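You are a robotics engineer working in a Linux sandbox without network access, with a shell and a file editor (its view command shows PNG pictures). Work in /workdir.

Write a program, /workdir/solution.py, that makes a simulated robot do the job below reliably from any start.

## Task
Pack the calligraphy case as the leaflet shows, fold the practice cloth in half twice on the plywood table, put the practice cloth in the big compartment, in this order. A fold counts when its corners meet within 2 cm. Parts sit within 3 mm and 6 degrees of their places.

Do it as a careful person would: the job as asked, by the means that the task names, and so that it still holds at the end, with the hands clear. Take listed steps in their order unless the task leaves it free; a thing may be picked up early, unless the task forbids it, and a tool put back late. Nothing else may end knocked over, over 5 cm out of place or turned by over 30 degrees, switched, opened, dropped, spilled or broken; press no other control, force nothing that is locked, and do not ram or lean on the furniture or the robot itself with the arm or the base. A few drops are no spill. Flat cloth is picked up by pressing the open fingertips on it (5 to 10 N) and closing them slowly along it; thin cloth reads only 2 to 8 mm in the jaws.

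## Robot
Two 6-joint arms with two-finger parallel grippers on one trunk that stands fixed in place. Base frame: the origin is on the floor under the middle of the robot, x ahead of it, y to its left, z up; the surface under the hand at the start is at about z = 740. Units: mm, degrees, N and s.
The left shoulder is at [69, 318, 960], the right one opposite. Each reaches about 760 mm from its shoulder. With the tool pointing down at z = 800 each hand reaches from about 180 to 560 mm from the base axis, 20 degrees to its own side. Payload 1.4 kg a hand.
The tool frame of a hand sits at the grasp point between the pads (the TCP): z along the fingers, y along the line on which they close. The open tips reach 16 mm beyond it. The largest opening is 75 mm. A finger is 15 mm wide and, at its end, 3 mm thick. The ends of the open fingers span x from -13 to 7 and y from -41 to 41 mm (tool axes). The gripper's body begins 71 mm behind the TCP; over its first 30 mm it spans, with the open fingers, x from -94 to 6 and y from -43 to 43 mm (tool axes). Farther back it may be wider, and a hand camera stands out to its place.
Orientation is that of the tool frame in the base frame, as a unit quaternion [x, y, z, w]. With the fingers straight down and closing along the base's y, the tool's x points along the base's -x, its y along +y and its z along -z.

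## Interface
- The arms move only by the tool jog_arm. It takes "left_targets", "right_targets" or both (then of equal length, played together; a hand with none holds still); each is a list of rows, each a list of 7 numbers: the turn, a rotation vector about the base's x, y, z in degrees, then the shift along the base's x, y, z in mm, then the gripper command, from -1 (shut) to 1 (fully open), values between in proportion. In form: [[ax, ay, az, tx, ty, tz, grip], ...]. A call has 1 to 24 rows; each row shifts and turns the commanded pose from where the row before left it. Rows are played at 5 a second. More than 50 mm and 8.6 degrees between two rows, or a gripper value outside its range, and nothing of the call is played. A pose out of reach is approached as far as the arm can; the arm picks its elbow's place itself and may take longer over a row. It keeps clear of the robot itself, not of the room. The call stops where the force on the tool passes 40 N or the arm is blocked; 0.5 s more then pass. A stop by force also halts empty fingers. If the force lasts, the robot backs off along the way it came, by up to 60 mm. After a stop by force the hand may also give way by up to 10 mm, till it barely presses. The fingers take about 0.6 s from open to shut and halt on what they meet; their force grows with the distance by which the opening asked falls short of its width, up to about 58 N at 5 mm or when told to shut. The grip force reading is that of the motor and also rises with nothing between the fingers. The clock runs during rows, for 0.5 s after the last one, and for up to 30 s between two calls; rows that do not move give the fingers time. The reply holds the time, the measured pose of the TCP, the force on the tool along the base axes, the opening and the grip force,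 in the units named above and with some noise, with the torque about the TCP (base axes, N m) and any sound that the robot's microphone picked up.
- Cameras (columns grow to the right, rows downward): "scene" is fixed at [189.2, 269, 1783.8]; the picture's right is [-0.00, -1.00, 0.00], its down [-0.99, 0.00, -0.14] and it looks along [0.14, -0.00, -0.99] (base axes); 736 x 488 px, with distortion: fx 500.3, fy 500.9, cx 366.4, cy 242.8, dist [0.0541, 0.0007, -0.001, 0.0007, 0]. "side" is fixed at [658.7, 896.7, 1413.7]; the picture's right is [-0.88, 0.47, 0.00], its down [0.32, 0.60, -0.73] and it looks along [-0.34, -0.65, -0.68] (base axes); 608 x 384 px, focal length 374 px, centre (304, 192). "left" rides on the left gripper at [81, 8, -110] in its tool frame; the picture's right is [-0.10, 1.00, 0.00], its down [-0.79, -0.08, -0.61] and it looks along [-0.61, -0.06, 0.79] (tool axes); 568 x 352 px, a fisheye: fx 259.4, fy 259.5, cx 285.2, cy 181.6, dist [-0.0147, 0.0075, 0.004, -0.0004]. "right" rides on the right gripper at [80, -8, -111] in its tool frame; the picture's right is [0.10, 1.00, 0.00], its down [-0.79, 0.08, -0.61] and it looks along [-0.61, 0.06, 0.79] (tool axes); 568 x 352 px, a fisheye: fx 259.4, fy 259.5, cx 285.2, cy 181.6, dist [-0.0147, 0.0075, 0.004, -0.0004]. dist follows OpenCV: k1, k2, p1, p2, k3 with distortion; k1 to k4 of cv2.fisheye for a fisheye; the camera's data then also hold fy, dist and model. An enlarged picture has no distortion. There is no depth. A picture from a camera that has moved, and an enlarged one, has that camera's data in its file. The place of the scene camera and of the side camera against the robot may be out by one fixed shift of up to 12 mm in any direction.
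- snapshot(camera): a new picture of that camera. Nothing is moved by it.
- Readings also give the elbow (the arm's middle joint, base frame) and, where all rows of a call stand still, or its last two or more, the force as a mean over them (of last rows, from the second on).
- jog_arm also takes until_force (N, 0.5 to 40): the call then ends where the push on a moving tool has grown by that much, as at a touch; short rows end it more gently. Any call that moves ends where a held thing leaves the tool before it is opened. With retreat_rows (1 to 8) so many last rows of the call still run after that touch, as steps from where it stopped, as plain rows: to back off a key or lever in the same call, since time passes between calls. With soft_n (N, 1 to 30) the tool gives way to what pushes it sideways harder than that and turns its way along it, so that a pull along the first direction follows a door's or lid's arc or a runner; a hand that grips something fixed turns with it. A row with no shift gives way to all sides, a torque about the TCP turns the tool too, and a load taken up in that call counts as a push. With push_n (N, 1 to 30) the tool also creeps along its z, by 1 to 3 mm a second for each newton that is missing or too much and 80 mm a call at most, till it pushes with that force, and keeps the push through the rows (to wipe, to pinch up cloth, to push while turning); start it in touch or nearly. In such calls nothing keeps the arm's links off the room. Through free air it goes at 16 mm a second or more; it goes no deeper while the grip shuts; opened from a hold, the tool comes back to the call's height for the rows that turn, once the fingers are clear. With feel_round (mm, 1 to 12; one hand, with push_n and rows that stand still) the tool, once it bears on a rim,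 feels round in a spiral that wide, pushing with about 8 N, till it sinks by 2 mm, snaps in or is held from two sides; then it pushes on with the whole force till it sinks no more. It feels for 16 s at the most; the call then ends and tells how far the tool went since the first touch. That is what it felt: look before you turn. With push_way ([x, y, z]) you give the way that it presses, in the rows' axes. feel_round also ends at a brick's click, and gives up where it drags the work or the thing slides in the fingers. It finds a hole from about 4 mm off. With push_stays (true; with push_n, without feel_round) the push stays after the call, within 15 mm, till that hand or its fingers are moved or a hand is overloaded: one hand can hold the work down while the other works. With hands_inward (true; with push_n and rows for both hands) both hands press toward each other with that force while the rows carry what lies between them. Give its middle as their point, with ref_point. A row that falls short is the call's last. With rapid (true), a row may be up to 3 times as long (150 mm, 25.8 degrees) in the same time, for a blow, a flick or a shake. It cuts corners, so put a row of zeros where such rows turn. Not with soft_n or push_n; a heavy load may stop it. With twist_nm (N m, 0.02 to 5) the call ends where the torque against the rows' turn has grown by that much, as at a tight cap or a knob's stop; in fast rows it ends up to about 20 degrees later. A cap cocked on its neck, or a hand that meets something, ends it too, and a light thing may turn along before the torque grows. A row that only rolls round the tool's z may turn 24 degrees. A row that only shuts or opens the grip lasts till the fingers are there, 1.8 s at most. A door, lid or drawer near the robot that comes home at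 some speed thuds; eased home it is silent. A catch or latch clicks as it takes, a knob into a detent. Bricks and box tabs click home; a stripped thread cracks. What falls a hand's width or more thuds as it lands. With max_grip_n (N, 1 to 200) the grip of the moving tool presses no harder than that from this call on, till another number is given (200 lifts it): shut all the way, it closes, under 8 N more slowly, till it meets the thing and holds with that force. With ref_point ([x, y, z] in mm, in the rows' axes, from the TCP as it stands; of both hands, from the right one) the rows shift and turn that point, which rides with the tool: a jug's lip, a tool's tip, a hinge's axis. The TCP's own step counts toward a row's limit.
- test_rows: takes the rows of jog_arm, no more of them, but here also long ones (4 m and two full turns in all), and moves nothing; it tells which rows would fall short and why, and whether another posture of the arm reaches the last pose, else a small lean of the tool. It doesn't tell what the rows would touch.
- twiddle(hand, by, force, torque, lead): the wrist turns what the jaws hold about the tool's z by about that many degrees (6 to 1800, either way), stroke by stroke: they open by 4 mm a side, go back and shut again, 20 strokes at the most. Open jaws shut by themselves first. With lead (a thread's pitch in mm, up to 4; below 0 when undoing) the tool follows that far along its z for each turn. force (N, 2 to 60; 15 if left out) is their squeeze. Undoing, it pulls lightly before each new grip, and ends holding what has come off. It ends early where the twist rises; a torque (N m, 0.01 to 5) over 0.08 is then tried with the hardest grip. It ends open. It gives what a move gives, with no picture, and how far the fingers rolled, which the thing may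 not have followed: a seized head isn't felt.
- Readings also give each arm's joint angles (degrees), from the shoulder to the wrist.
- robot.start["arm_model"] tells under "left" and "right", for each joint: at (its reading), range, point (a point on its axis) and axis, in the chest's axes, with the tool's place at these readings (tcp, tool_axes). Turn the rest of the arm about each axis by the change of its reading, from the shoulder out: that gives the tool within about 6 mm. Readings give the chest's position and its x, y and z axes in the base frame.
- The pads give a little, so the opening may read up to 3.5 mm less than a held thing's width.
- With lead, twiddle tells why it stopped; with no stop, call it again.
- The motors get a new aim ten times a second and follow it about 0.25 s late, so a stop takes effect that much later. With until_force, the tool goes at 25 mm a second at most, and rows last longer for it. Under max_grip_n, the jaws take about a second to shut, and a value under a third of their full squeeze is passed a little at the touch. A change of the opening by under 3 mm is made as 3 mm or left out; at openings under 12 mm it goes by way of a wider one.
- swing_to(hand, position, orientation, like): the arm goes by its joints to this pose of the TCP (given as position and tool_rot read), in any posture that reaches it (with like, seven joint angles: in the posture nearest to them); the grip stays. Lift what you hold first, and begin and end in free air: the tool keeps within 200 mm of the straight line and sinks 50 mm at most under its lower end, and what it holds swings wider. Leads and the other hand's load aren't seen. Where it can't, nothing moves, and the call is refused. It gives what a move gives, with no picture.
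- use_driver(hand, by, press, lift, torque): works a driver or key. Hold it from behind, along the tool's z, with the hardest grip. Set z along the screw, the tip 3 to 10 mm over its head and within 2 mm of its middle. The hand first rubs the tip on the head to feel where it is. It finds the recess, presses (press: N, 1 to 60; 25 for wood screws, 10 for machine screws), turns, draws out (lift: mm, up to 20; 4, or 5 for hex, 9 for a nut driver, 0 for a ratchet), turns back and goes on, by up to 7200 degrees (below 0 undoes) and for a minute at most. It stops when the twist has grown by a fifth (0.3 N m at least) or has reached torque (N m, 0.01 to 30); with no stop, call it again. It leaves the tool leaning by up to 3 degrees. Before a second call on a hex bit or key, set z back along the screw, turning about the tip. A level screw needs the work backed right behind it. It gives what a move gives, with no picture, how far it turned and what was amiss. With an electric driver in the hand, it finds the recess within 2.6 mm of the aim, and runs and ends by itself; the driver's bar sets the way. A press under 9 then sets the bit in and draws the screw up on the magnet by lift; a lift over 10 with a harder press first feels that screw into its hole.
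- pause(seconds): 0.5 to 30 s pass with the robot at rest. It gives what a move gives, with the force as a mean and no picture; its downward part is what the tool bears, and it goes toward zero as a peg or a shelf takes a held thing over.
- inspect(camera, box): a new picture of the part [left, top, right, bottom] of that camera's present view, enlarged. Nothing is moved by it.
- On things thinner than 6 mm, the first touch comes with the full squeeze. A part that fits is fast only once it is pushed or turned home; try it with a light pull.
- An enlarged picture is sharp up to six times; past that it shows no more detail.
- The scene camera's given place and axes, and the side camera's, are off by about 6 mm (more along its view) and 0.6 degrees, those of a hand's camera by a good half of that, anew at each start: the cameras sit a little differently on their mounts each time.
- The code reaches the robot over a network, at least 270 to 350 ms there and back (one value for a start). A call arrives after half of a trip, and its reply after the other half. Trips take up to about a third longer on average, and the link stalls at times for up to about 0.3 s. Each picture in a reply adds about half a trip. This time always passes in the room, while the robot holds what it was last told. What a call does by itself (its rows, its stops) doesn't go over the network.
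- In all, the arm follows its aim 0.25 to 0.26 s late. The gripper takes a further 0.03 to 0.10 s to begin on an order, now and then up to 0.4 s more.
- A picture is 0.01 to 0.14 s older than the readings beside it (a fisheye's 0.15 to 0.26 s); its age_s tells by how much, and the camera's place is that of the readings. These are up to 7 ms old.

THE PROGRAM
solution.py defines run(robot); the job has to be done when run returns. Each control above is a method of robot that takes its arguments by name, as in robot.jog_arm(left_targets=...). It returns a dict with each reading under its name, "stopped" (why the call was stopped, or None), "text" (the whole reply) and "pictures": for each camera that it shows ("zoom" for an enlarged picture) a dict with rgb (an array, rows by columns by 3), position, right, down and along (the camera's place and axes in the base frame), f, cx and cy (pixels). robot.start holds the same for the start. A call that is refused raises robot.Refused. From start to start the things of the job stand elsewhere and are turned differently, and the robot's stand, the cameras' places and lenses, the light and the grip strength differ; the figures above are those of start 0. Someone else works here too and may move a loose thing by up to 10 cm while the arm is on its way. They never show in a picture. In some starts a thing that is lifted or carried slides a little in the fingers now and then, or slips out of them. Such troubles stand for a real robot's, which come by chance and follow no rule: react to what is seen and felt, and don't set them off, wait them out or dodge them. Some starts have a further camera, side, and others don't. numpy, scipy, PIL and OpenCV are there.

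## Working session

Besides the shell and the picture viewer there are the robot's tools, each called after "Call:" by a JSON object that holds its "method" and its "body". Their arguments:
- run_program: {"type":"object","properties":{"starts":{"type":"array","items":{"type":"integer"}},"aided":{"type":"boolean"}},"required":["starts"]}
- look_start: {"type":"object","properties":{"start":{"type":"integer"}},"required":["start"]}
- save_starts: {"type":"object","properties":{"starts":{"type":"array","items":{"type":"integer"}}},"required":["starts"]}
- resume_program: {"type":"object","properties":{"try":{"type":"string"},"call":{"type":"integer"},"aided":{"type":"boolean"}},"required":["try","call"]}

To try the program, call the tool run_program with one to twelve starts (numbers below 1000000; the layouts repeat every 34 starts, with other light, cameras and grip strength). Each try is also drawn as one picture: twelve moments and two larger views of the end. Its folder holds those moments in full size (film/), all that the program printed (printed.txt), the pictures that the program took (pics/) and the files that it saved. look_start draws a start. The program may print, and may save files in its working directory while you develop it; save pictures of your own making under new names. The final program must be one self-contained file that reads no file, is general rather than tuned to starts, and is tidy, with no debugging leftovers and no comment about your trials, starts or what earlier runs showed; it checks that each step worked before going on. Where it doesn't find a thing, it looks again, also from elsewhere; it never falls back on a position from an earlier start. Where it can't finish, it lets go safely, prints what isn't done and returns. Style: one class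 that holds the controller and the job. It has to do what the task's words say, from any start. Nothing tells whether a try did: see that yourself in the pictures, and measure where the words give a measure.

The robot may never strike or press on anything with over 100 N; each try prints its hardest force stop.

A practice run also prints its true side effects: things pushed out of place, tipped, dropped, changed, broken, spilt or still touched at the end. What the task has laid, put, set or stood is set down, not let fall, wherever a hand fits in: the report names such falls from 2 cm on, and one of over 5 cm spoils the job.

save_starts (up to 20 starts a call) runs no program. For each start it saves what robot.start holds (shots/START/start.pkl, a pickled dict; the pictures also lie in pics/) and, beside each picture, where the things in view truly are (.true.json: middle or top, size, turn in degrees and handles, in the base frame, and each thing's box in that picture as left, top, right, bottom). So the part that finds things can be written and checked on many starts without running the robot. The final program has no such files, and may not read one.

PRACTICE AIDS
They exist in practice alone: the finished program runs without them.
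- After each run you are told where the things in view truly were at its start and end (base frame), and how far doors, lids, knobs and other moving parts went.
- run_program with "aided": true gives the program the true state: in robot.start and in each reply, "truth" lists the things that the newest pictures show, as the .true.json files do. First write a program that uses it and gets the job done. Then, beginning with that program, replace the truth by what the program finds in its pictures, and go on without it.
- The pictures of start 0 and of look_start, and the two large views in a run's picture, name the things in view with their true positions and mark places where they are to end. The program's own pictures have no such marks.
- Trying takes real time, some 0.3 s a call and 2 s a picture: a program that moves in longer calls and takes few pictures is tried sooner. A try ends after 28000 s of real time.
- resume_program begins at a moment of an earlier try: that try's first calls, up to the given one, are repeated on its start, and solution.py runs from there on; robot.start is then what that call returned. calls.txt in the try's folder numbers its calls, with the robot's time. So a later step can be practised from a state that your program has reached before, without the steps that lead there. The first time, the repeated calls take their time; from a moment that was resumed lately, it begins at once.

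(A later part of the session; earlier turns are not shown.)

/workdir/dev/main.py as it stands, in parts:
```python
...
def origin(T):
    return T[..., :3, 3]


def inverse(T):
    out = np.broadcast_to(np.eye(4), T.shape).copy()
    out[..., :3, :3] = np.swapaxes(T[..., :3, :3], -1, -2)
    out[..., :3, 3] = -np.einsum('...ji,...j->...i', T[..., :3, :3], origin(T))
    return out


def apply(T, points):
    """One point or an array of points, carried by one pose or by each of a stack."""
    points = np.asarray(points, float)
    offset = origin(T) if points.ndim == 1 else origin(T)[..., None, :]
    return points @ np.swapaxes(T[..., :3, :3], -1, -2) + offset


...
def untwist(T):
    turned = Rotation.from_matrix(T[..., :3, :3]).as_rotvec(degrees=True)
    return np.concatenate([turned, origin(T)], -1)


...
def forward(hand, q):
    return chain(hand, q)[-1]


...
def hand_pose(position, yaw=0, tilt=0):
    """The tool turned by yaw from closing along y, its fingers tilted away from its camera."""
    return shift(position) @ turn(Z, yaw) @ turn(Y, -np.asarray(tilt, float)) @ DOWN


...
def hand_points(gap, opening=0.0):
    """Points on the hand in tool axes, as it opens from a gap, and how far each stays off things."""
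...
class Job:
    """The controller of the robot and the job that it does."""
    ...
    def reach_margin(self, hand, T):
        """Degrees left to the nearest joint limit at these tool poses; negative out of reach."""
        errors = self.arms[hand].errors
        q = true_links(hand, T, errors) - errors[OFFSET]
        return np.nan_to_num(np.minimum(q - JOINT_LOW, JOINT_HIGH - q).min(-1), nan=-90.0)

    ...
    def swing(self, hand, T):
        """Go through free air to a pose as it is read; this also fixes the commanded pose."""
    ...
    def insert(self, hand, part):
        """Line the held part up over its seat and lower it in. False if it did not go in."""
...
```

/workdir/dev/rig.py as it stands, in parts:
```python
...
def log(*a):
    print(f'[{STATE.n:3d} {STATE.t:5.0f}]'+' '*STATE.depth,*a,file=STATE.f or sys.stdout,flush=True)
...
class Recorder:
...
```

```bash
cd /workdir && cat > solution.py <<'EOF'
import sys; sys.path.insert(0,'/workdir/dev')
from rig import *
def run(robot):
    j=Job(Recorder(robot)); h='left'
    try:
        A=hand_pose((340,400,900)); j.swing(h,A); A=forward(h,j.arms[h].q)
        def ok(T,show=False):
            mid=T.copy(); mid[0,3]=340
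            P=np.array([A,mid,T]); rows=np.c_[untwist(P[1:]@inverse(P[:-1]))[:,:3],np.diff(origin(P),axis=0),[1,1]]
            r=j.robot.test_rows(left_targets=rows.tolist())
            if show: log({k:v for k,v in r.items() if k!='pictures'})
            return r['text']
        good=ok(hand_pose((330,375,770)),True); ok(hand_pose((150,375,770)),True)
        for y,z,yaw,tilt in [(375,765,0,0),(375,765,0,-20),(375,765,90,0),(375,765,-60,0),(375,765,110,0),(375,765,0,20),(375,800,0,0),(375,830,0,0),(450,765,30,0),(536,765,90,0),(200,765,0,0),(200,765,-90,0)]:
            lo,hi=140,330; why=''
            while hi-lo>3:
                x=(lo+hi)/2; t=ok(hand_pose((x,y,z),yaw,tilt))
                if t==good: hi=x
                else: lo=x; why=t
            T=hand_pose((hi,y,z),yaw,tilt); pts=apply(T,hand_points(75)[0]); 
            log((y,z,yaw,tilt),'min x',round(hi),'margin',j.reach_margin(h,T).round(),'model x',pts[pts[:,2]<893][:,0].min().round(),why[:150])
    except Exception: log(traceback.format_exc())
EOF
```

```text
(no output)
```

Call:
{"method": "run_program", "body": {"starts": [3], "aided": true}}

```text
start 3: the program ran to its end; ended at 25 s after 75 calls; force stops 0; side effects: none; picture: runs/012_start3/film.png
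truly, at the start (base frame, mm): beige writing brush middle [413.0, 528.0, 764.0], turned -90.0 degrees; brass paperweight middle [498.0, 610.0, 749.0], turned -85.0 degrees; brown writing brush middle [413.0, 488.0, 764.0], turned -90.0 degrees; brass paperweight middle [529.0, 567.0, 758.0], turned -81.0 degrees; ink stone middle [238.0, 375.0, 758.0], turned -5.0 degrees; black ink bottle middle [486.0, 443.0, 782.0], turned -90.0 degrees; stone seal middle [558.0, 520.0, 777.0], turned 13.0 degrees; seal paste pot middle [512.0, 383.0, 760.0], turned 121.0 degrees; ink stone cover middle [408.0, 405.0, 757.0], turned -90.0 degrees; paste pot cover middle [548.0, 467.0, 763.0], turned -90.0 degrees; practice cloth middle [414.0, 170.0, 741.0], its own corners [[240.0, 314.0, 741.0], [237.0, 40.0, 741.0], [580.0, 32.0, 741.0], [583.0, 305.0, 741.0]], 100% lying open; plywood table top [598.0, 155.0, 740.0], turned 90.0 degrees; big compartment top [398.0, -95.0, 744.0], turned -90.0 degrees; calligraphy case middle [398.0, -190.0, 753.0], turned -90.0 degrees; calligraphy parts board middle [413.0, 475.0, 750.0], turned -90.0 degrees
truly, at the end (base frame, mm): beige writing brush middle [413.0, 528.0, 764.0], turned -90.0 degrees; brass paperweight middle [498.0, 610.0, 749.0], turned -85.0 degrees; brown writing brush middle [413.0, 488.0, 764.0], turned -90.0 degrees; brass paperweight middle [529.0, 567.0, 758.0], turned -81.0 degrees; ink stone middle [238.0, 375.0, 758.0], turned -5.0 degrees; black ink bottle middle [486.0, 443.0, 782.0], turned -90.0 degrees; stone seal middle [558.0, 520.0, 777.0], turned 13.0 degrees; seal paste pot middle [512.0, 383.0, 760.0], turned 121.0 degrees; ink stone cover middle [408.0, 405.0, 757.0], turned -90.0 degrees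; paste pot cover middle [548.0, 467.0, 763.0], turned -90.0 degrees; practice cloth middle [414.0, 170.0, 741.0], its own corners [[240.0, 314.0, 741.0], [237.0, 40.0, 741.0], [580.0, 32.0, 741.0], [583.0, 305.0, 741.0]], 100% lying open; plywood table top [598.0, 155.0, 740.0], turned 90.0 degrees; big compartment top [398.0, -95.0, 744.0], turned -90.0 degrees; calligraphy parts board middle [413.0, 475.0, 750.0], turned -90.0 degrees; calligraphy case middle [398.0, -190.0, 753.0], turned -90.0 degrees
```

```bash
cd /workdir && cut -c1-420 runs/012*/log.txt
```

```text
[  2     2] {'stopped': None, 'text': 'every row is in reach', 'every row is in reach': '', 'truth': [{'name': 'beige writing brush', 'centre': [413.0, 528.0, 764.0], 'size': [12.0, 12.0, 210.0], 'yaw': -90.0, 'tilt': 90, 'foot_top_z': [757.0, 771.0]}, {'name': 'brass paperweight', 'centre': [498.0, 610.0, 749.0], 'size': [16.0, 90.0, 18.0], 'yaw': -85.0, 'tilt': 0, 'foot_top_z': [740.0, 758.0]}, {'name': 'brown writ
[  3     2] {'stopped': None, 'text': "left hand would fall short: row 2 (row 2: the arm would meet the robot's body; short by 44.0 mm and 0.0 degrees; no clear posture reaches the last pose from here)", 'left hand would fall short': "row 2 (row 2: the arm would meet the robot's body; short by 44.0 mm and 0.0 degrees; no clear posture reaches the last pose from here)", 'truth': [{'name': 'beige writing brush', 'centr
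[  9     2] (375, 765, 0, 0) min x 196 margin 18.0 model x 103.0 left hand would fall short: row 2 (row 2: the arm would meet the robot's body; short by 3.0 mm and 0.0 degrees; no clear posture reaches the last pose
[ 15     2] (375, 765, 0, -20) min x 161 margin 27.0 model x 106.0 left hand would fall short: row 2 (row 2: the arm would meet the robot's body; short by 4.0 mm and 0.0 degrees; no clear posture reaches the last pose
[ 21     2] (375, 765, 90, 0) min x 229 margin 21.0 model x 167.0 left hand would fall short: row 2 (row 2: the arm would meet the robot's body; short by 5.0 mm and 0.0 degrees; no clear posture reaches the last pose
[ 27     2] (375, 765, -60, 0) min x 220 margin 16.0 model x 156.0 left hand would fall short: row 2 (row 2: the arm would meet the robot's body; short by 4.0 mm and 0.0 degrees; no clear posture reaches the last pose
[ 33     2] (375, 765, 110, 0) min x 256 margin 23.0 model x 165.0 left hand would fall short: row 2 (row 2: the arm would meet the robot's body; short by 6.0 mm and 0.0 degrees; no clear posture reaches the last pose
[ 39     2] (375, 765, 0, 20) min x 300 margin 22.0 model x 171.0 left hand would fall short: row 2 (row 2: the arm would meet the robot's body; short by 5.0 mm and 0.0 degrees; no clear posture reaches the last pose
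[ 45     2] (375, 800, 0, 0) min x 173 margin 16.0 model x 163.0 left hand would fall short: row 2 (row 2: the arm would meet the robot's body; short by 5.0 mm and 0.0 degrees; no clear posture reaches the last pose
[ 51     2] (375, 830, 0, 0) min x 173 margin 20.0 model x 166.0 left hand would fall short: row 2 (row 2: the arm would meet the robot's body; short by 4.0 mm and 0.0 degrees; no clear posture reaches the last pose
[ 57     2] (450, 765, 30, 0) min x 161 margin 24.0 model x 70.0 left hand would fall short: row 2 (row 2: the arm would meet the robot's body; short by 4.0 mm and 0.0 degrees; no clear posture reaches the last pose
[ 63     2] (536, 765, 90, 0) min x 143 margin 42.0 model x 81.0 
[ 69     2] (200, 765, 0, 0) min x 190 margin 20.0 model x 97.0 left hand would fall short: row 2 (row 2: the arm would meet the robot's body; short by 5.0 mm and 0.0 degrees; no clear posture reaches the last pose
[ 75     2] (200, 765, -90, 0) min x 226 margin 24.0 model x 164.0 left hand would fall short: row 2 (row 2: the arm would meet the robot's body; short by 5.0 mm and 0.0 degrees; no clear posture reaches the last pose
```

```bash
cd /workdir; ls; ls src dev; wc -l src/*
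```

```text
dev
pics
runs
shots
solution.py
src
start0
view
dev:
V.pkl
V2.pkl
__pycache__
ba.py
build.py
cam.py
colours.pkl
data.py
exp.py
fitcase.py
kin.py
lab.py
m.py
main.py
mont.py
o.txt
o1.txt
o2.txt
rig.py
t1.py
t10.py
t11.py
t12.py
t13.py
t14.py
t15.py
t16.py
t17.py
t18.py
t19.py
t2.py
t20.py
t21.py
t22.py
t3.py
t4.py
t5.py
t6.py
t7.py
t8.py
t9.py
truth.py
vis.py
world.py

src:
10_geometry.py
20_vision.py
30_things.py
35_ground.py
37_search.py
40_control.py
50_find.py
60_parts.py
  188 src/10_geometry.py
  287 src/20_vision.py
  163 src/30_things.py
   51 src/35_ground.py
  262 src/37_search.py
  337 src/40_control.py
   75 src/50_find.py
  273 src/60_parts.py
 1636 total
```

```bash
cd /workdir; cat src/0* src/10_geometry.py src/20_vision.py
```

```text
"""Pack the calligraphy case, fold the practice cloth twice and lay it in the big compartment.

The scene camera defines the world, with the table top at z = TABLE. Each arm is calibrated
against that world from what its own camera sees, and stays so through a Kalman filter. Things are
measured by fitting the edges of their solid models to the pictures. The left hand brings each part
to the big compartment, where the right hand takes it over and seats it. Both hands fold the cloth.

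Units are mm, degrees and N. Poses are 4 x 4 matrices; most helpers also take stacks of them.
"""
from types import SimpleNamespace as Record

import cv2
import numpy as np
from scipy.spatial import ConvexHull
from scipy.spatial.transform import Rotation

cv2.setNumThreads(1)

X, Y, Z = 0, 1, 2
TABLE = 740.0
UP = np.array([0.0, 0.0, 1.0])


# ---------------------------------------------------------------------------------------- geometry

def norm(v):
    return np.linalg.norm(v, axis=-1)


def unit(v):
    return v / np.maximum(norm(v), 1e-9)[..., None]


def turn(axis, angle):
    a = np.radians(np.asarray(angle, float))
    T = np.broadcast_to(np.eye(4), a.shape + (4, 4)).copy()
    i, j = (axis + 1) % 3, (axis + 2) % 3
    T[..., i, i] = T[..., j, j] = np.cos(a)
    T[..., j, i], T[..., i, j] = np.sin(a), -np.sin(a)
    return T


def shift(p):
    p = np.asarray(p, float)
    T = np.broadcast_to(np.eye(4), p.shape[:-1] + (4, 4)).copy()
    T[..., :3, 3] = p
    return T


def lift(height):
    return shift(np.multiply.outer(height, UP))


def origin(T):
    return T[..., :3, 3]


def inverse(T):
    out = np.broadcast_to(np.eye(4), T.shape).copy()
    out[..., :3, :3] = np.swapaxes(T[..., :3, :3], -1, -2)
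    out[..., :3, 3] = -np.einsum('...ji,...j->...i', T[..., :3, :3], origin(T))
    return out


def apply(T, points):
    """One point or an array of points, carried by one pose or by each of a stack."""
    points = np.asarray(points, float)
    offset = origin(T) if points.ndim == 1 else origin(T)[..., None, :]
    return points @ np.swapaxes(T[..., :3, :3], -1, -2) + offset


def twist(v):
    """The pose of a rotation vector followed by a shift."""
    T = shift(v[3:])
    T[:3, :3] = Rotation.from_rotvec(v[:3], degrees=True).as_matrix()
    return T


def untwist(T):
    turned = Rotation.from_matrix(T[..., :3, :3]).as_rotvec(degrees=True)
    return np.concatenate([turned, origin(T)], -1)


def heading(v):
    return np.degrees(np.arctan2(v[..., 1], v[..., 0]))


def angle_between(a, b):
    return np.degrees(np.arccos(np.clip((unit(a) * unit(b)).sum(-1), -1, 1)))


def grid(*axes):
    """All combinations of the given values, one array for each argument."""
    return [a.ravel() for a in np.meshgrid(*axes, indexing='ij')]


# -------------------------------------------------------------------------------------- kinematics

SIDE = {'left': 1, 'right': -1}
DOWN = turn(Y, 180)
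JOINT_AXES = (Z, Y, Y, Y, X, Z)
LINKS = ((20, 0, 0), (0, 0, 264), (245, 0, 60), (0, 0, -74), (0, 0, 0))
WRIST = np.array([-44.0, 0.0, -166.3])
JOINT_LOW = np.array([-135.0, -84, -64, -173, -82, -113])
JOINT_HIGH = np.array([135.0, 113, 81, -7, 82, 113])
PARKED = np.array([75.0, 10, 0, -12, 0, 0])

# How far a command must lead a joint to move it against its friction, backward and forward, and
# the stiffness of the joints in N m a radian.
LEADS = np.array([[-0.35, -1.27, -0.9, -0.72, -0.72, -0.7], [0.35, 0.93, 0.66, 0.72, 0.72, 0.7]])
STIFFNESS = np.array([80.0, 80, 80, 10, 10, 10])

# An arm's errors, six numbers each: joint offsets, their local part, bending under the hand's
# weight, backlash, the place of the shoulder and the place of the tool.
OFFSET, LOCAL, BEND, LASH, BASE, TOOL = (slice(k, k + 6) for k in range(0, 36, 6))
ERROR_MEAN = np.r_[np.zeros(12), 0, 0, 0, 0.65, 0.65, 0, -0.18, -0.1, -0.03, -0.2, -0.2, -0.45,
                   np.zeros(12)]
ERROR_SPREAD = np.r_[1, 1.5, 1.5, 2.5, 2, 2, 0.08, 0.1, 0.1, 0.2, 0.2, 0.25,
                     0, 0.05, 0.05, 0.25, 0.3, 0, 0.04, 0.05, 0.05, 0.1, 0.1, 0.2,
                     0.7, 0.9, 0.3, 9, 6, 5, 0.4, 0.4, 0.4, 2, 2, 4]


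def shoulder(hand):
    return np.array([60.0, 300.0 * SIDE[hand], 960.0])


def chain(hand, q):
    """The frames of the six joints and of the tool."""
    frames = [shift(shoulder(hand)) @ turn(Z, q[..., 0])]
    for j, link in enumerate(LINKS, 1):
        frames.append(frames[-1] @ shift(link) @ turn(JOINT_AXES[j], q[..., j]))
    return frames + [frames[-1] @ DOWN @ shift(-WRIST)]


def forward(hand, q):
    return chain(hand, q)[-1]


def backward(hand, T):
    """The joint angles of a tool pose, with the elbow up; NaN out of reach."""
    wrist = apply(T, WRIST) - shoulder(hand)
    azimuth = heading(wrist)
    M = turn(Z, -azimuth) @ T @ DOWN
    sway = np.arcsin(np.clip(-M[..., 1, 2], -1, 1))
    pitch = np.arctan2(M[..., 0, 2], M[..., 2, 2])
    roll = np.arctan2(M[..., 1, 0], M[..., 1, 1])
    out = norm(wrist[..., :2]) - 20 + 74 * np.sin(pitch)
    up = wrist[..., 2] + 74 * np.cos(pitch)
    upper, fore, span = 264.0, np.hypot(245, 60), np.hypot(out, up)
    with np.errstate(invalid='ignore'):
        rise = np.arccos((upper ** 2 + span ** 2 - fore ** 2) / (2 * upper * span))
        bend = np.arccos((upper ** 2 + fore ** 2 - span ** 2) / (2 * upper * fore))
    q1 = np.pi / 2 - np.arctan2(up, out) - rise
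    q2 = np.pi / 2 + np.arctan2(60, 245) - bend
    return np.degrees(np.stack([np.radians(azimuth), q1, q2, pitch - q1 - q2, sway, roll], -1))


def levers(hand, q, point):
    """How far a point in tool axes rises for a radian of each joint."""
    frames = chain(hand, q)
    point = apply(frames[-1], point)
    return np.stack([np.cross(F[..., :3, axis], point - origin(F))[..., 2]
                     for F, axis in zip(frames, JOINT_AXES)], -1)


def joint_errors(hand, q, errors):
    """What the links' true angles differ from the readings by, backlash aside."""
    return errors[OFFSET] + errors[LOCAL] - errors[BEND] * levers(hand, q, WRIST + 75 * UP) / 100


def stand(hand, errors):
    return shift(shoulder(hand)) @ twist(errors[BASE]) @ shift(-shoulder(hand))


def true_pose(hand, links, errors):
    """Where the tool truly is at these true angles of the links."""
    return stand(hand, errors) @ forward(hand, links) @ twist(errors[TOOL])


def true_links(hand, T, errors):
    return backward(hand, inverse(stand(hand, errors)) @ T @ inverse(twist(errors[TOOL])))


def hand_pose(position, yaw=0, tilt=0):
    """The tool turned by yaw from closing along y, its fingers tilted away from its camera."""
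    return shift(position) @ turn(Z, yaw) @ turn(Y, -np.asarray(tilt, float)) @ DOWN


# ------------------------------------------------------------------------------------------ shapes

def rectangle(length, width, z, at=(0, 0)):
    corners = ((1, 1), (-1, 1), (-1, -1), (1, -1))
    return np.array([[at[0] + a * length / 2, at[1] + b * width / 2, z] for a, b in corners], float)


def block(length, width, bottom, top, at=(0, 0)):
    return np.vstack([rectangle(length, width, z, at) for z in (bottom, top)])


def circle(radius, z, at=(0, 0), count=32):
    a = np.arange(count) * 2 * np.pi / count
    return np.c_[at[0] + radius * np.cos(a), at[1] + radius * np.sin(a), np.full(count, float(z))]


def lathe(*profile, count=32):
    return np.vstack([circle(radius, z, count=count) for radius, z in profile])


def make_shape(solids, marks=()):
    """A union of convex solids (point sets), with the edges that can show in a picture.

    A mark is a closed line on the surface: its points, the normal of its face (None for a band
    round the shape) and its polarity (1 if it is darker inside, else 0).
    """
    planes, edges = [], []
    for points in solids:
        hull = ConvexHull(points)
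        planes.append(np.unique(hull.equations.round(5), axis=0))
        for i, (corners, neighbours) in enumerate(zip(hull.simplices, hull.neighbors)):
            for k, j in enumerate(neighbours):
                n1, n2 = hull.equations[i, :3], hull.equations[j, :3]
                if j > i and n1 @ n2 < 0.9999:
                    a, b = points[np.delete(corners, k)]
                    if np.cross(n1, n2) @ (b - a) < 0:
                        a, b = b, a
                    edges.append([*a, *b, *n1, *n2, n1 @ n2 < 0.8, 0])
    for points, normal, polarity in marks:
        for a, b in zip(points, np.roll(points, -1, 0)):
            n = unit((a + b) / 2 - points.mean(0)) if normal is None else normal
            edges.append([*a, *b, *n, *n, 1, polarity])
    e = np.array(edges, float)
    return Record(solids=list(solids), points=np.vstack(solids), planes=planes, a=e[:, :3],
                  b=e[:, 3:6], n1=e[:, 6:9], n2=e[:, 9:12], sharp=e[:, 12] > 0, polarity=e[:, 13])


def skin(shape, spacing):
    """Points spread over the surfaces of a shape's solids."""
    points = [shape.points]
    for solid in shape.solids:
        for a, b, c in solid[ConvexHull(solid).simplices]:
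            steps = np.linspace(0, 1, 2 + int(norm(np.array([b - a, c - a, c - b])).max() / spacing))
            u, v = grid(steps, steps)
            points.append((a + np.outer(u, b - a) + np.outer(v, c - a))[u + v < 1.001])
    points = np.vstack(points)
    return points[np.unique(np.round(points / spacing), axis=0, return_index=True)[1]]


def ray_depth(shape, eye, rays):
    """How far each unit ray from the eye goes before it enters the shape; infinite if it misses."""
    depth = np.full(len(rays), np.inf)
    for planes in shape.planes:
        slope = rays @ planes[:, :3].T
        slope[np.abs(slope) < 1e-9] = 1e-9
        t = -(planes[:, :3] @ eye + planes[:, 3] + 0.05) / slope
        enter, leave = np.where(slope < 0, t, -np.inf).max(1), np.where(slope > 0, t, np.inf).min(1)
        depth = np.where((enter < leave) & (leave > 0), np.minimum(depth, enter), depth)
    return depth


def hidden(body, eye, points):
    """Which of the points the body hides from the eye."""
    back = inverse(body.pose)
    eye = apply(back, eye)
    sight = apply(back, points) - eye
    rays, out = unit(sight), np.zeros(len(points), bool)
    centre = body.shape.points.mean(0)
    near = norm(np.cross(centre - eye, rays)) < norm(body.shape.points - centre).max()
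    if near.any():
        out[near] = ray_depth(body.shape, eye, rays[near]) < norm(sight[near]) - 0.4
    return out


# ---------------------------------------------------------------------------------------- pictures

def camera_pose(picture):
    T = shift(picture['position'])
    axes = np.array([picture[k] for k in ('right', 'down', 'along')], float).T
    T[:3, :3] = Rotation.from_matrix(axes).as_matrix()
    return T


def make_view(picture, carrier, mount=np.eye(4), white=None, blockers=()):
    """A picture from a camera that sits at mount on a carrier (anything with a pose).

    The blockers are shapes that ride on the carrier and hide part of the picture.
    """
    smooth = cv2.GaussianBlur((picture['rgb'].astype(np.float32) / 255) ** 0.75, (0, 0), 0.7)
    return Record(picture=picture, image=smooth, carrier=carrier, mount=mount, white=white,
                  blockers=blockers)


def riders(view):
    return [Record(shape=shape, pose=view.carrier.pose) for shape in view.blockers]


def eye_pose(view):
    return view.carrier.pose @ view.mount


def pixels(lens, points):
    """The pixel indices of points given in the camera's axes."""
    x, y, z = np.moveaxis(points, -1, 0)
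    k = lens.get('dist')
    if lens.get('model') == 'fisheye':
        r = np.hypot(x, y) + 1e-12
        t = np.arctan2(r, z)
        scale = t * np.polyval([*k[3::-1], 1], t * t) / r
        u, v = x * scale, y * scale
    else:
        u, v = x / np.maximum(z, 1), y / np.maximum(z, 1)
        if lens.get('model') == 'radial':
            r2 = u * u + v * v
            scale = np.polyval([k[4], k[1], k[0], 1], r2)
            u, v = (u * scale + 2 * k[2] * u * v + k[3] * (r2 + 2 * u * u),
                    v * scale + 2 * k[3] * u * v + k[2] * (r2 + 2 * v * v))
    f = lens['f']
    return np.stack([f * u + lens['cx'], lens.get('fy', f) * v + lens['cy']], -1) - 0.5


def project(view, points):
    return pixels(view.picture, apply(inverse(eye_pose(view)), points))


def in_picture(view, uv, margin=3):
    lens = view.picture
    size = np.array(lens['rgb'].shape[1::-1])
    inside = ((uv > margin) & (uv < size - 1 - margin)).all(-1)
    if lens.get('model') == 'fisheye':
        inside &= norm(uv - (lens['cx'], lens['cy'])) < 1.08 * lens['f'] - margin
    return inside


def sample(image, uv):
    """The image at a two-dimensional array of pixel positions."""
    uv = uv.astype(np.float32)
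    return cv2.remap(image, uv[..., 0], uv[..., 1], cv2.INTER_LINEAR,
                     borderMode=cv2.BORDER_REPLICATE)


def outline(view, body, spacing, others=()):
    """Points along the body's visible edges, spacing pixels apart, and their outward normals."""
    shape, to_camera = body.shape, inverse(eye_pose(view)) @ body.pose
    eye = origin(inverse(to_camera))
    sight = unit(eye - shape.a)
    f1, f2 = (sight * shape.n1).sum(1), (sight * shape.n2).sum(1)
    rim = (f1 > 0) != (f2 > 0)
    shown = np.flatnonzero(rim | (shape.sharp & (f1 > 0.05) & (f2 > 0.05)))
    along = shape.b - shape.a
    lengths = norm(along[shown]) * view.picture['f'] / norm(eye - (shape.a + along / 2)[shown])
    ends = np.cumsum(lengths)
    stations = np.arange(spacing / 2, lengths.sum(), spacing)
    k = np.searchsorted(ends, stations)
    edge = shown[k]
    points = shape.b[edge] - along[edge] * ((ends[k] - stations) / lengths[k])[:, None]
    seen = apply(to_camera, points)
    uv = pixels(view.picture, seen)
    keep = np.flatnonzero((seen[:, 2] > 20) & in_picture(view, uv))
    for other in [body, *riders(view), *(b for b in others if b is not body)]:
        keep = keep[~hidden(other, origin(eye_pose(view)), apply(body.pose, points[keep]))]
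    edge = edge[keep]
    way = unit(along[edge]) * np.where(f1[edge] > 0, 0.1, -0.1)[:, None]
    ahead = pixels(view.picture, seen[keep] + way @ to_camera[:3, :3].T)
    return Record(points=points[keep], uv=uv[keep], rim=rim[edge], polarity=shape.polarity[edge],
                  normal=unit(ahead - uv[keep])[:, ::-1] * [-1, 1])


def seek_edges(view, line, reach):
    """For each outline point: how far along its normal the likeliest edge lies, and its weight."""
    steps = np.arange(-reach - 1, reach + 1.01, 0.5)
    across = line.uv[:, None] + steps[:, None] * line.normal[:, None]
    tangent = line.normal[:, None, ::-1] * [1, -1]
    profile = sum(sample(view.image, across + k * tangent) for k in (-1.2, 0, 1.2)) / 3
    change = profile[:, 2:] - profile[:, :-2]
    slope = np.where(line.polarity[:, None] * change.sum(2) < 0, 0, norm(change))
    middle, steps = slope[:, 1:-1], steps[2:-2]
    peaks = (middle >= slope[:, :-2]) & (middle > slope[:, 2:]) & (middle > 0.006)
    merit = peaks * np.sqrt(middle) * np.exp(-(steps / reach) ** 2)
    row, k = np.arange(len(merit)), merit.argmax(1)
    before, peak, after = slope[row, k], slope[row, k + 1], slope[row, k + 2]
    offset = steps[k] + 0.25 * (before - after) / np.minimum(before - 2 * peak + after, -1e-9)
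    weight = np.where(merit[row, k] > 0, np.minimum(1, peak / 0.03), 0)
    return np.where(weight > 0, offset, 0), weight


def doubt_about(pose, frame, spreads):
    """The covariance, in a pose's own axes, of turns about and shifts along the axes of a frame."""
    T = inverse(pose) @ frame
    carry = np.kron(np.eye(2), T[:3, :3])
    carry[3:, :3] = np.radians(np.cross(origin(T), T[:3, :3].T).T)
    return carry @ np.diag(np.square(spreads)) @ carry.T


def unknown(thing, spread, prior=None):
    """A pose to be fitted, with its prior: six spreads, or a covariance, in its own axes."""
    spread = np.asarray(spread, float)
    covariance = np.diag(spread ** 2) if spread.ndim == 1 else spread
    return Record(thing=thing, prior=thing.pose if prior is None else prior,
                  weight=np.linalg.inv(covariance))


def align(views, bodies, unknowns, reaches, others=(), spacing=5):
    """Move the unknown poses (of bodies or camera carriers) till the bodies' edges meet the views'.

    Edges are sought within each of the reaches (pixels) in turn. Returns, for each body, how many
    outline points were in view and what share of them found its edge, and the information that
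    the edges hold on the unknowns.
    """
    slots = {id(u.thing): slice(6 * k, 6 * k + 6) for k, u in enumerate(unknowns)}
    size = 6 * len(unknowns)
    information = np.zeros((size, size))
    for reach in reaches:
        rows, offsets, weights, owners = [], [], [], []
        for view in views:
            for number, body in enumerate(bodies):
                line = outline(view, body, spacing, [*bodies, *others])
                if not len(line.uv):
                    continue
                offset, weight = seek_edges(view, line, reach)
                world = apply(body.pose, line.points)
                slope = np.stack([((project(view, world + 0.05 * d) - line.uv) * line.normal).sum(1)
                                  for d in np.eye(3)], 1) / 0.05
                row = np.zeros((len(world), size))
                for thing, sign in ((body, 1), (view.carrier, -1)):
                    if id(thing) in slots:
                        own, lever = sign * slope @ thing.pose[:3, :3], apply(inverse(thing.pose), world)
                        row[:, slots[id(thing)]] = np.c_[np.radians(np.cross(lever, own)), own]
                rows.append(row)
                offsets.append(offset)
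                weights.append(weight)
                owners.append(np.full(len(world), number))
        if not rows:
            return Record(count=np.zeros(len(bodies)), share=np.zeros(len(bodies)),
                          information=information)
        J, offset, weight, owner = map(np.concatenate, (rows, offsets, weights, owners))
        prior, pull, step = np.zeros((size, size)), np.zeros(size), np.zeros(size)
        for u in unknowns:
            k = slots[id(u.thing)]
            prior[k, k], pull[k] = u.weight, u.weight @ untwist(inverse(u.thing.pose) @ u.prior)
        for narrowing in (2, 3, 4, 5):
            scale = max(0.7, reach / narrowing)
            trust = weight / (1 + ((offset - J @ step) / scale) ** 2) ** 2 * 0.3 / scale
            information = (J.T * trust) @ J
            step = np.linalg.solve(information + prior, (J.T * trust) @ offset + pull)
        for u in unknowns:
            u.thing.pose = u.thing.pose @ twist(step[slots[id(u.thing)]])
    met = np.minimum(1, 2 * weight) * (np.abs(offset - J @ step) < 1)
    count = np.bincount(owner, minlength=len(bodies))
    return Record(count=count, share=np.bincount(owner, met, len(bodies)) / np.maximum(count, 1),
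                  information=information)


def best_slide(view, bodies, span, others=(), spacing=9):
    """The shift of the bodies' outlines in the picture, within span pixels, that meets most edges."""
    lines = [outline(view, body, spacing, [*bodies, *others]) for body in bodies]
    uv, normal, polarity = (np.concatenate([getattr(line, key) for line in lines])
                            for key in ('uv', 'normal', 'polarity'))
    if not len(uv):
        return np.zeros(2)
    steps = np.linspace(-span, span, 2 * int(span / 1.5) + 1)
    slides = np.stack(grid(steps, steps), 1)
    moved = uv + slides[:, None]
    change = sample(view.image, moved + 1.2 * normal) - sample(view.image, moved - 1.2 * normal)
    slope = np.where(polarity * change.sum(2) < 0, 0, norm(change))
    return slides[np.tanh(slope / 0.06).mean(1).argmax()]


def plan_view(view, low, high, z, cell):
    """The colours on the plane at height z, rows along x and columns along y; NaN where unseen."""
    xs, ys = np.arange(low[0], high[0], cell), np.arange(low[1], high[1], cell)
    points = np.stack(np.broadcast_arrays(xs[:, None], ys, z), -1)
    uv = project(view, points)
    colour = sample(view.picture['rgb'], uv).astype(np.float32) + 1
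    return np.where(in_picture(view, uv, 0)[..., None], colour, np.nan)

cat: 'src/0*': No such file or directory
```

```bash
cd /workdir; cat src/30_things.py src/35_ground.py
```

```text
# ------------------------------------------------------------------------------------------ things

INSERT = 22.0
FLOOR = 4.0
BOARD_TOP = 9.0
COMPARTMENT = np.array([0.0, 95.0, FLOOR])
HOVER = 35.0
FINGER = ((16, -5.9, 5.3, 0, 3), (-9.3, -26.8, 6.3, 0.34, 6.4), (-45.5, -56.8, 6.3, 2.5, 21.3),
          (-71, -94, 6.3, 3.5, 22))


def case_shape():
    """The case, from the middle of its underside, with the big compartment toward +y."""
    walls = [block(4.5, 375, 0, 26, (s * 122.4, 0)) for s in (1, -1)]
    walls += [block(240.3, 4.5, 0, 26, (0, s * 185.25)) for s in (1, -1)]
    inside = [block(240.3, 190, 0, INSERT, (0, -88)), block(240.3, 176, 0, FLOOR, (0, 95))]
    pockets = [rectangle(213.3, 14, INSERT, (0, y)) for y in (-9, -39)]
    pockets += [rectangle(92, 18, INSERT, (x, -73)) for x in (56, -56)]
    pockets += [rectangle(87, 54, INSERT, (-64, -136)), rectangle(22, 22, INSERT, (24, -164)),
                circle(24, INSERT, (86, -138)), circle(17, INSERT, (24, -117))]
    return make_shape(walls + inside, [(rim, UP, 1) for rim in pockets])


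def finger_solids(gap, grown=0.0):
    """The two fingers in tool axes, from their cross sections: z, x from, x to, y from, y to."""
    return [np.array([[x, side * (gap / 2 + y), z + grown]
                      for z, x0, x1, y0, y1 in pair
                      for x in (x0 - grown, x1 + grown) for y in (y0 - grown, y1 + grown)])
            for pair in zip(FINGER, FINGER[1:]) for side in (1, -1)]


def finger_outline(gap):
    """The fingers' ends as dark silhouettes, without the seams between their sections."""
    shape = make_shape(finger_solids(gap))
    low, high = np.sort([shape.a[:, 2], shape.b[:, 2]], 0)
    kept = (low > -50) & ((high > low) | (low > 0))
    for key in ('a', 'b', 'n1', 'n2'):
        setattr(shape, key, getattr(shape, key)[kept])
    shape.sharp, shape.polarity = np.zeros(kept.sum(), bool), np.ones(kept.sum())
    return shape


def gripper_blocker(gap):
    return make_shape(finger_solids(gap, 1.5) + [block(120, 130, -120, -60, (-44, 0))])


def hand_points(gap, opening=0.0):
    """Points on the hand in tool axes, as it opens from a gap, and how far each stays off things."""
    points = []
    for z in (16, 10, 2, -9, -21, -33, -45, -58):
        x0, x1, y0, y1 = (np.interp(-z, -np.array(FINGER)[:, 0], c) for c in np.array(FINGER).T[1:])
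        points += [(x, side * (gap / 2 + y), z) for side in (1, -1)
                   for y in np.linspace(y0 + 1, y1 + opening / 2, 2 + (opening > 14))
                   for x in np.linspace(x0, x1, 2 + int((x1 - x0) / 16))]
    for axes in ((np.linspace(-94, 10, 5), np.linspace(-62, 62, 6), (-64, -120)),
                 ((69, 93), (-20, 0, 20), (-96, -122)), ((-80, -10), (-40, 40), (-190,))):
        points += list(zip(*grid(*axes)))
    points = np.array(points, float)
    return points, np.interp(-points[:, 2], (-16, 60), (0.3, 7))


def grasps(tips, width, spins=(0, 180), angles=np.arange(-30, 46, 7.5), frame=np.eye(4), cost=0.0):
    """Tool poses in a part's axes that close on it with the fingertips at one of the given points.

    The tool is spun about the frame's z from closing along its y, then tilted about the line on
    which it closes. From above, the tips' lower corner is at the point. With a wider range of
    angles the tips go a little beyond it.
    """
    tip, spin, angle = grid(np.arange(len(tips)), spins, angles)
    T = frame @ hand_pose(np.zeros(3), spin, angle)
    if np.ptp(angles) < 90:
        T = lift(5.6 * np.abs(T[:, 2, 0])) @ T @ lift(-16)
    else:
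        T = T @ lift(-12)
    return [Record(pose=shift(tips[k]) @ pose, width=width, cost=cost + 2 * k)
            for k, pose in zip(tip, T)]


def make_part(name, solids, marks, colours, seats, holds, stances, symmetry, mass, base=None, drop=0):
    """A part, described from the middle of its underside and used from its centre.

    It belongs at one of the seats, on its base part or else in the case. The stances are the ways
    in which it can rest, upright first. It repeats so many times in a turn about its z (0: round).
    It is let go drop above its seat.
    """
    height = np.vstack(solids)[:, 2].max()
    down = lift(-height / 2)
    shape = make_shape([apply(down, s) for s in solids], [(apply(down, p), n, n is UP) for p, n in marks])
    for hold in holds:
        hold.pose = down @ hold.pose
    return Record(name=name, shape=shape, skin=skin(shape, 3), radius=norm(shape.points).max(),
                  height=height, colours=colours, grasps=holds, stances=stances, symmetry=symmetry,
                  mass=mass, base=base, drop=drop, depth=(11 if base else INSERT) - seats[0][2],
                  seats=[shift(seat) @ lift(height / 2) for seat in seats],
                  pose=None, packed=False, missed=[])


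def make_parts():
    """The parts in the order of the leaflet."""
    upright, on_side, on_end = np.eye(4), turn(X, 90), turn(Y, 90)
    around, all_round = np.arange(0, 360, 30), np.arange(-180, 180, 7.5)

    def at(*heights):
        return [(0, 0, z) for z in heights]

    def bands(radius, *heights):
        return [(circle(radius, z), None) for z in heights]

    def brush(name, colours, y):
        along = lift(6) @ turn(Y, 90)
        solid = apply(along, lathe((6, -105), (6, 77), (4.2, 92), (0.6, 105), count=16))
        ferrule = [(apply(along, circle(6, x, count=16)), None) for x in (57, 67.5)]
        holds = grasps([(x, 0, 1.5) for x in (-8, -28, 12)], 12)
        return make_part(name, [solid], ferrule, colours, [(0.5, y, INSERT - 5)], holds, [upright],
                         1, 0.02, drop=4.5)

    def weight():
        holds = grasps([(0, 0, 3.5), (0, 0, 9), (-12, 0, 9), (12, 0, 9)], 16)
        ends = [(x, 0, 9) for x in (26, -26)]
        holds += grasps(ends, 16, angles=all_round, cost=12)
        holds += grasps(ends, 18, angles=all_round, frame=on_side, cost=12)
        return make_part('paperweight', [block(90, 16, 0, 18)], [], ['brass'],
                         [(x, -73, INSERT - 6.5) for x in (56, -56)], holds,
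                         [upright, on_side, on_end], 2, 0.2)

    pot = make_part('paste pot', [lathe((23, 0), (23, 22))],
                    [(circle(18.9, 22), UP), *bands(23, 4.7, 8.75)], ['paste', 'white'],
                    [(86, -138, INSERT - 10)], grasps(at(6, 12.5), 46, around), [upright], 0, 0.05)
    stone = make_part('ink stone', [block(85, 52, 0, 22)], [(rectangle(73.5, 40.5, 22), UP)],
                      ['slate'], [(-64, -136, INSERT - 10)],
                      grasps([(0, 0, 6), (0, 0, 12.5), (-12, 0, 8), (12, 0, 8)], 52), [upright], 2, 0.2)
    pot_cover = make_part('pot cover', [lathe((17, 0), (17, 6.7)),
                                        lathe((23, 6.7), (23, 10.7), (6, 15.9)),
                                        lathe((6, 15.9), (7.25, 25.5), (5, 29))], [], ['blue'],
                          [(0, 0, 11 - 6.7)], grasps(at(17.5), 14.5, around), [upright], 0, 0.03, pot)
    stone_cover = make_part('stone cover', [block(85, 52, 8.5, 17), block(71, 38, 0, 8.5)], [],
                            ['rosewood'], [(0, 0, 11 - 8.5)],
                            grasps([(0, 0, 5), (0, 0, 9.5), (-12, 0, 6), (12, 0, 6)], 52),
                            [upright], 2, 0.05, stone)
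    seal = make_part('seal', [block(20, 20, 0, 56)], [], ['jade'],
                     [(24, -164, INSERT - 10)],
                     grasps(at(34, 41), 20, (0, 90, 180, 270))
                     + grasps(at(40, 28, 16), 20, (0, 90, 180, 270), all_round, cost=10),
                     [upright, on_end], 4, 0.06)
    bottle = make_part('ink bottle', [lathe((16, 0), (16, 45.7), (9, 52.8)), lathe((9.4, 52.8), (9.4, 66))],
                       bands(16, 13.9, 23.4, 29.2, 39), ['black', 'cream'], [(24, -117, INSERT - 10)],
                       grasps(at(30), 32, around) + grasps(at(54), 18.8, around, cost=4)
                       + grasps(at(36), 32, around[::3], all_round, cost=10),
                       [upright, on_end], 0, 0.06)
    return [brush('beige brush', ['bamboo', 'white'], -9),
            brush('brown brush', ['ebony', 'tuft'], -39),
            weight(), weight(), pot, stone, pot_cover, stone_cover, seal, bottle]


CASE = case_shape()
BOARD = make_shape([block(330, 240, 0, BOARD_TOP)])
RAILS = make_shape([block(10, length, BOARD_TOP, top, (x, y)) for x in (-70, 30)
                    for length, y, top in ((78, 33, 18), (12, 0, 21), (26, 33, 21), (12, 66, 21))])
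LEAFLET = make_shape([np.array([(x, y, z) for x, z in ((-5, 0), (195, 0), (185, 265))
                                for y in (-216, 216)], float)])
TRUNK = make_shape([block(250, 850, 0, 895, (40, 0))])


# -------------------------------------------------------------------------------- the height field

CELL = 2.0
CORNER = np.array([0.0, -760.0])
CELLS = (460, 880)


def height_field(bodies):
    """The height of the table and of the bodies on it, rows along x and columns along y."""
    field = np.full(CELLS, TABLE, np.float32)
    for body in bodies:
        for solid in body.shape.solids:
            points = apply(body.pose, solid)
            planes = ConvexHull(points).equations
            low, high = (np.clip((p[:2] - CORNER) // CELL + 1, 0, CELLS).astype(int)
                         for p in (points.min(0), points.max(0)))
            i, j = grid(np.arange(low[0], high[0]), np.arange(low[1], high[1]))
            upward = planes[:, 2] > -1e-6
            level = -((np.c_[i, j] * CELL + CORNER) @ planes[:, :2].T + planes[:, 3])
            level /= np.where(upward, np.maximum(planes[:, 2], 1e-6), planes[:, 2])
            top, bottom = level[:, upward].min(1), level[:, ~upward].max(1)
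            field[i, j] = np.where(top > bottom, np.maximum(field[i, j], top), field[i, j])
    return field


def widened(field, by):
    size = 2 * round(by / CELL) + 1
    return cv2.dilate(field, cv2.getStructuringElement(cv2.MORPH_ELLIPSE, (size, size)))


def headroom(field, points):
    """How far the points are above the field."""
    cell = np.clip((points[..., :2] - CORNER) / CELL + 0.5, 0, np.subtract(CELLS, 1)).astype(int)
    return points[..., 2] - field[cell[..., 0], cell[..., 1]]


def settled(part, pose, field):
    """The pose in which a part rests on the field, leaning from the given one where it must."""
    points = part.skin @ pose[:3, :3].T
    depth = -points[:, 2].min()
    points, lean = points[points[:, 2] < min(11 - depth, -1)], np.zeros(2)
    level = np.ptp(headroom(field, points * [1.1, 1.1, 0] + origin(pose))) < 0.5
    for step, count in ((1, 0),) if level else ((5, 6), (1, 4)):
        a, b = grid(*(middle + step * np.arange(-count, count + 1) for middle in lean))
        leans = turn(X, a) @ turn(Y, b)
        rise = -headroom(field, apply(leans, points) + origin(pose)).min(1)
        k = (rise + depth * (1 - leans[:, 2, 2]) + 0.02 * np.hypot(a, b)).argmin()
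        lean = np.array([a[k], b[k]])
    return lift(rise[k]) @ shift(origin(pose)) @ leans[k] @ shift(-origin(pose)) @ pose
```

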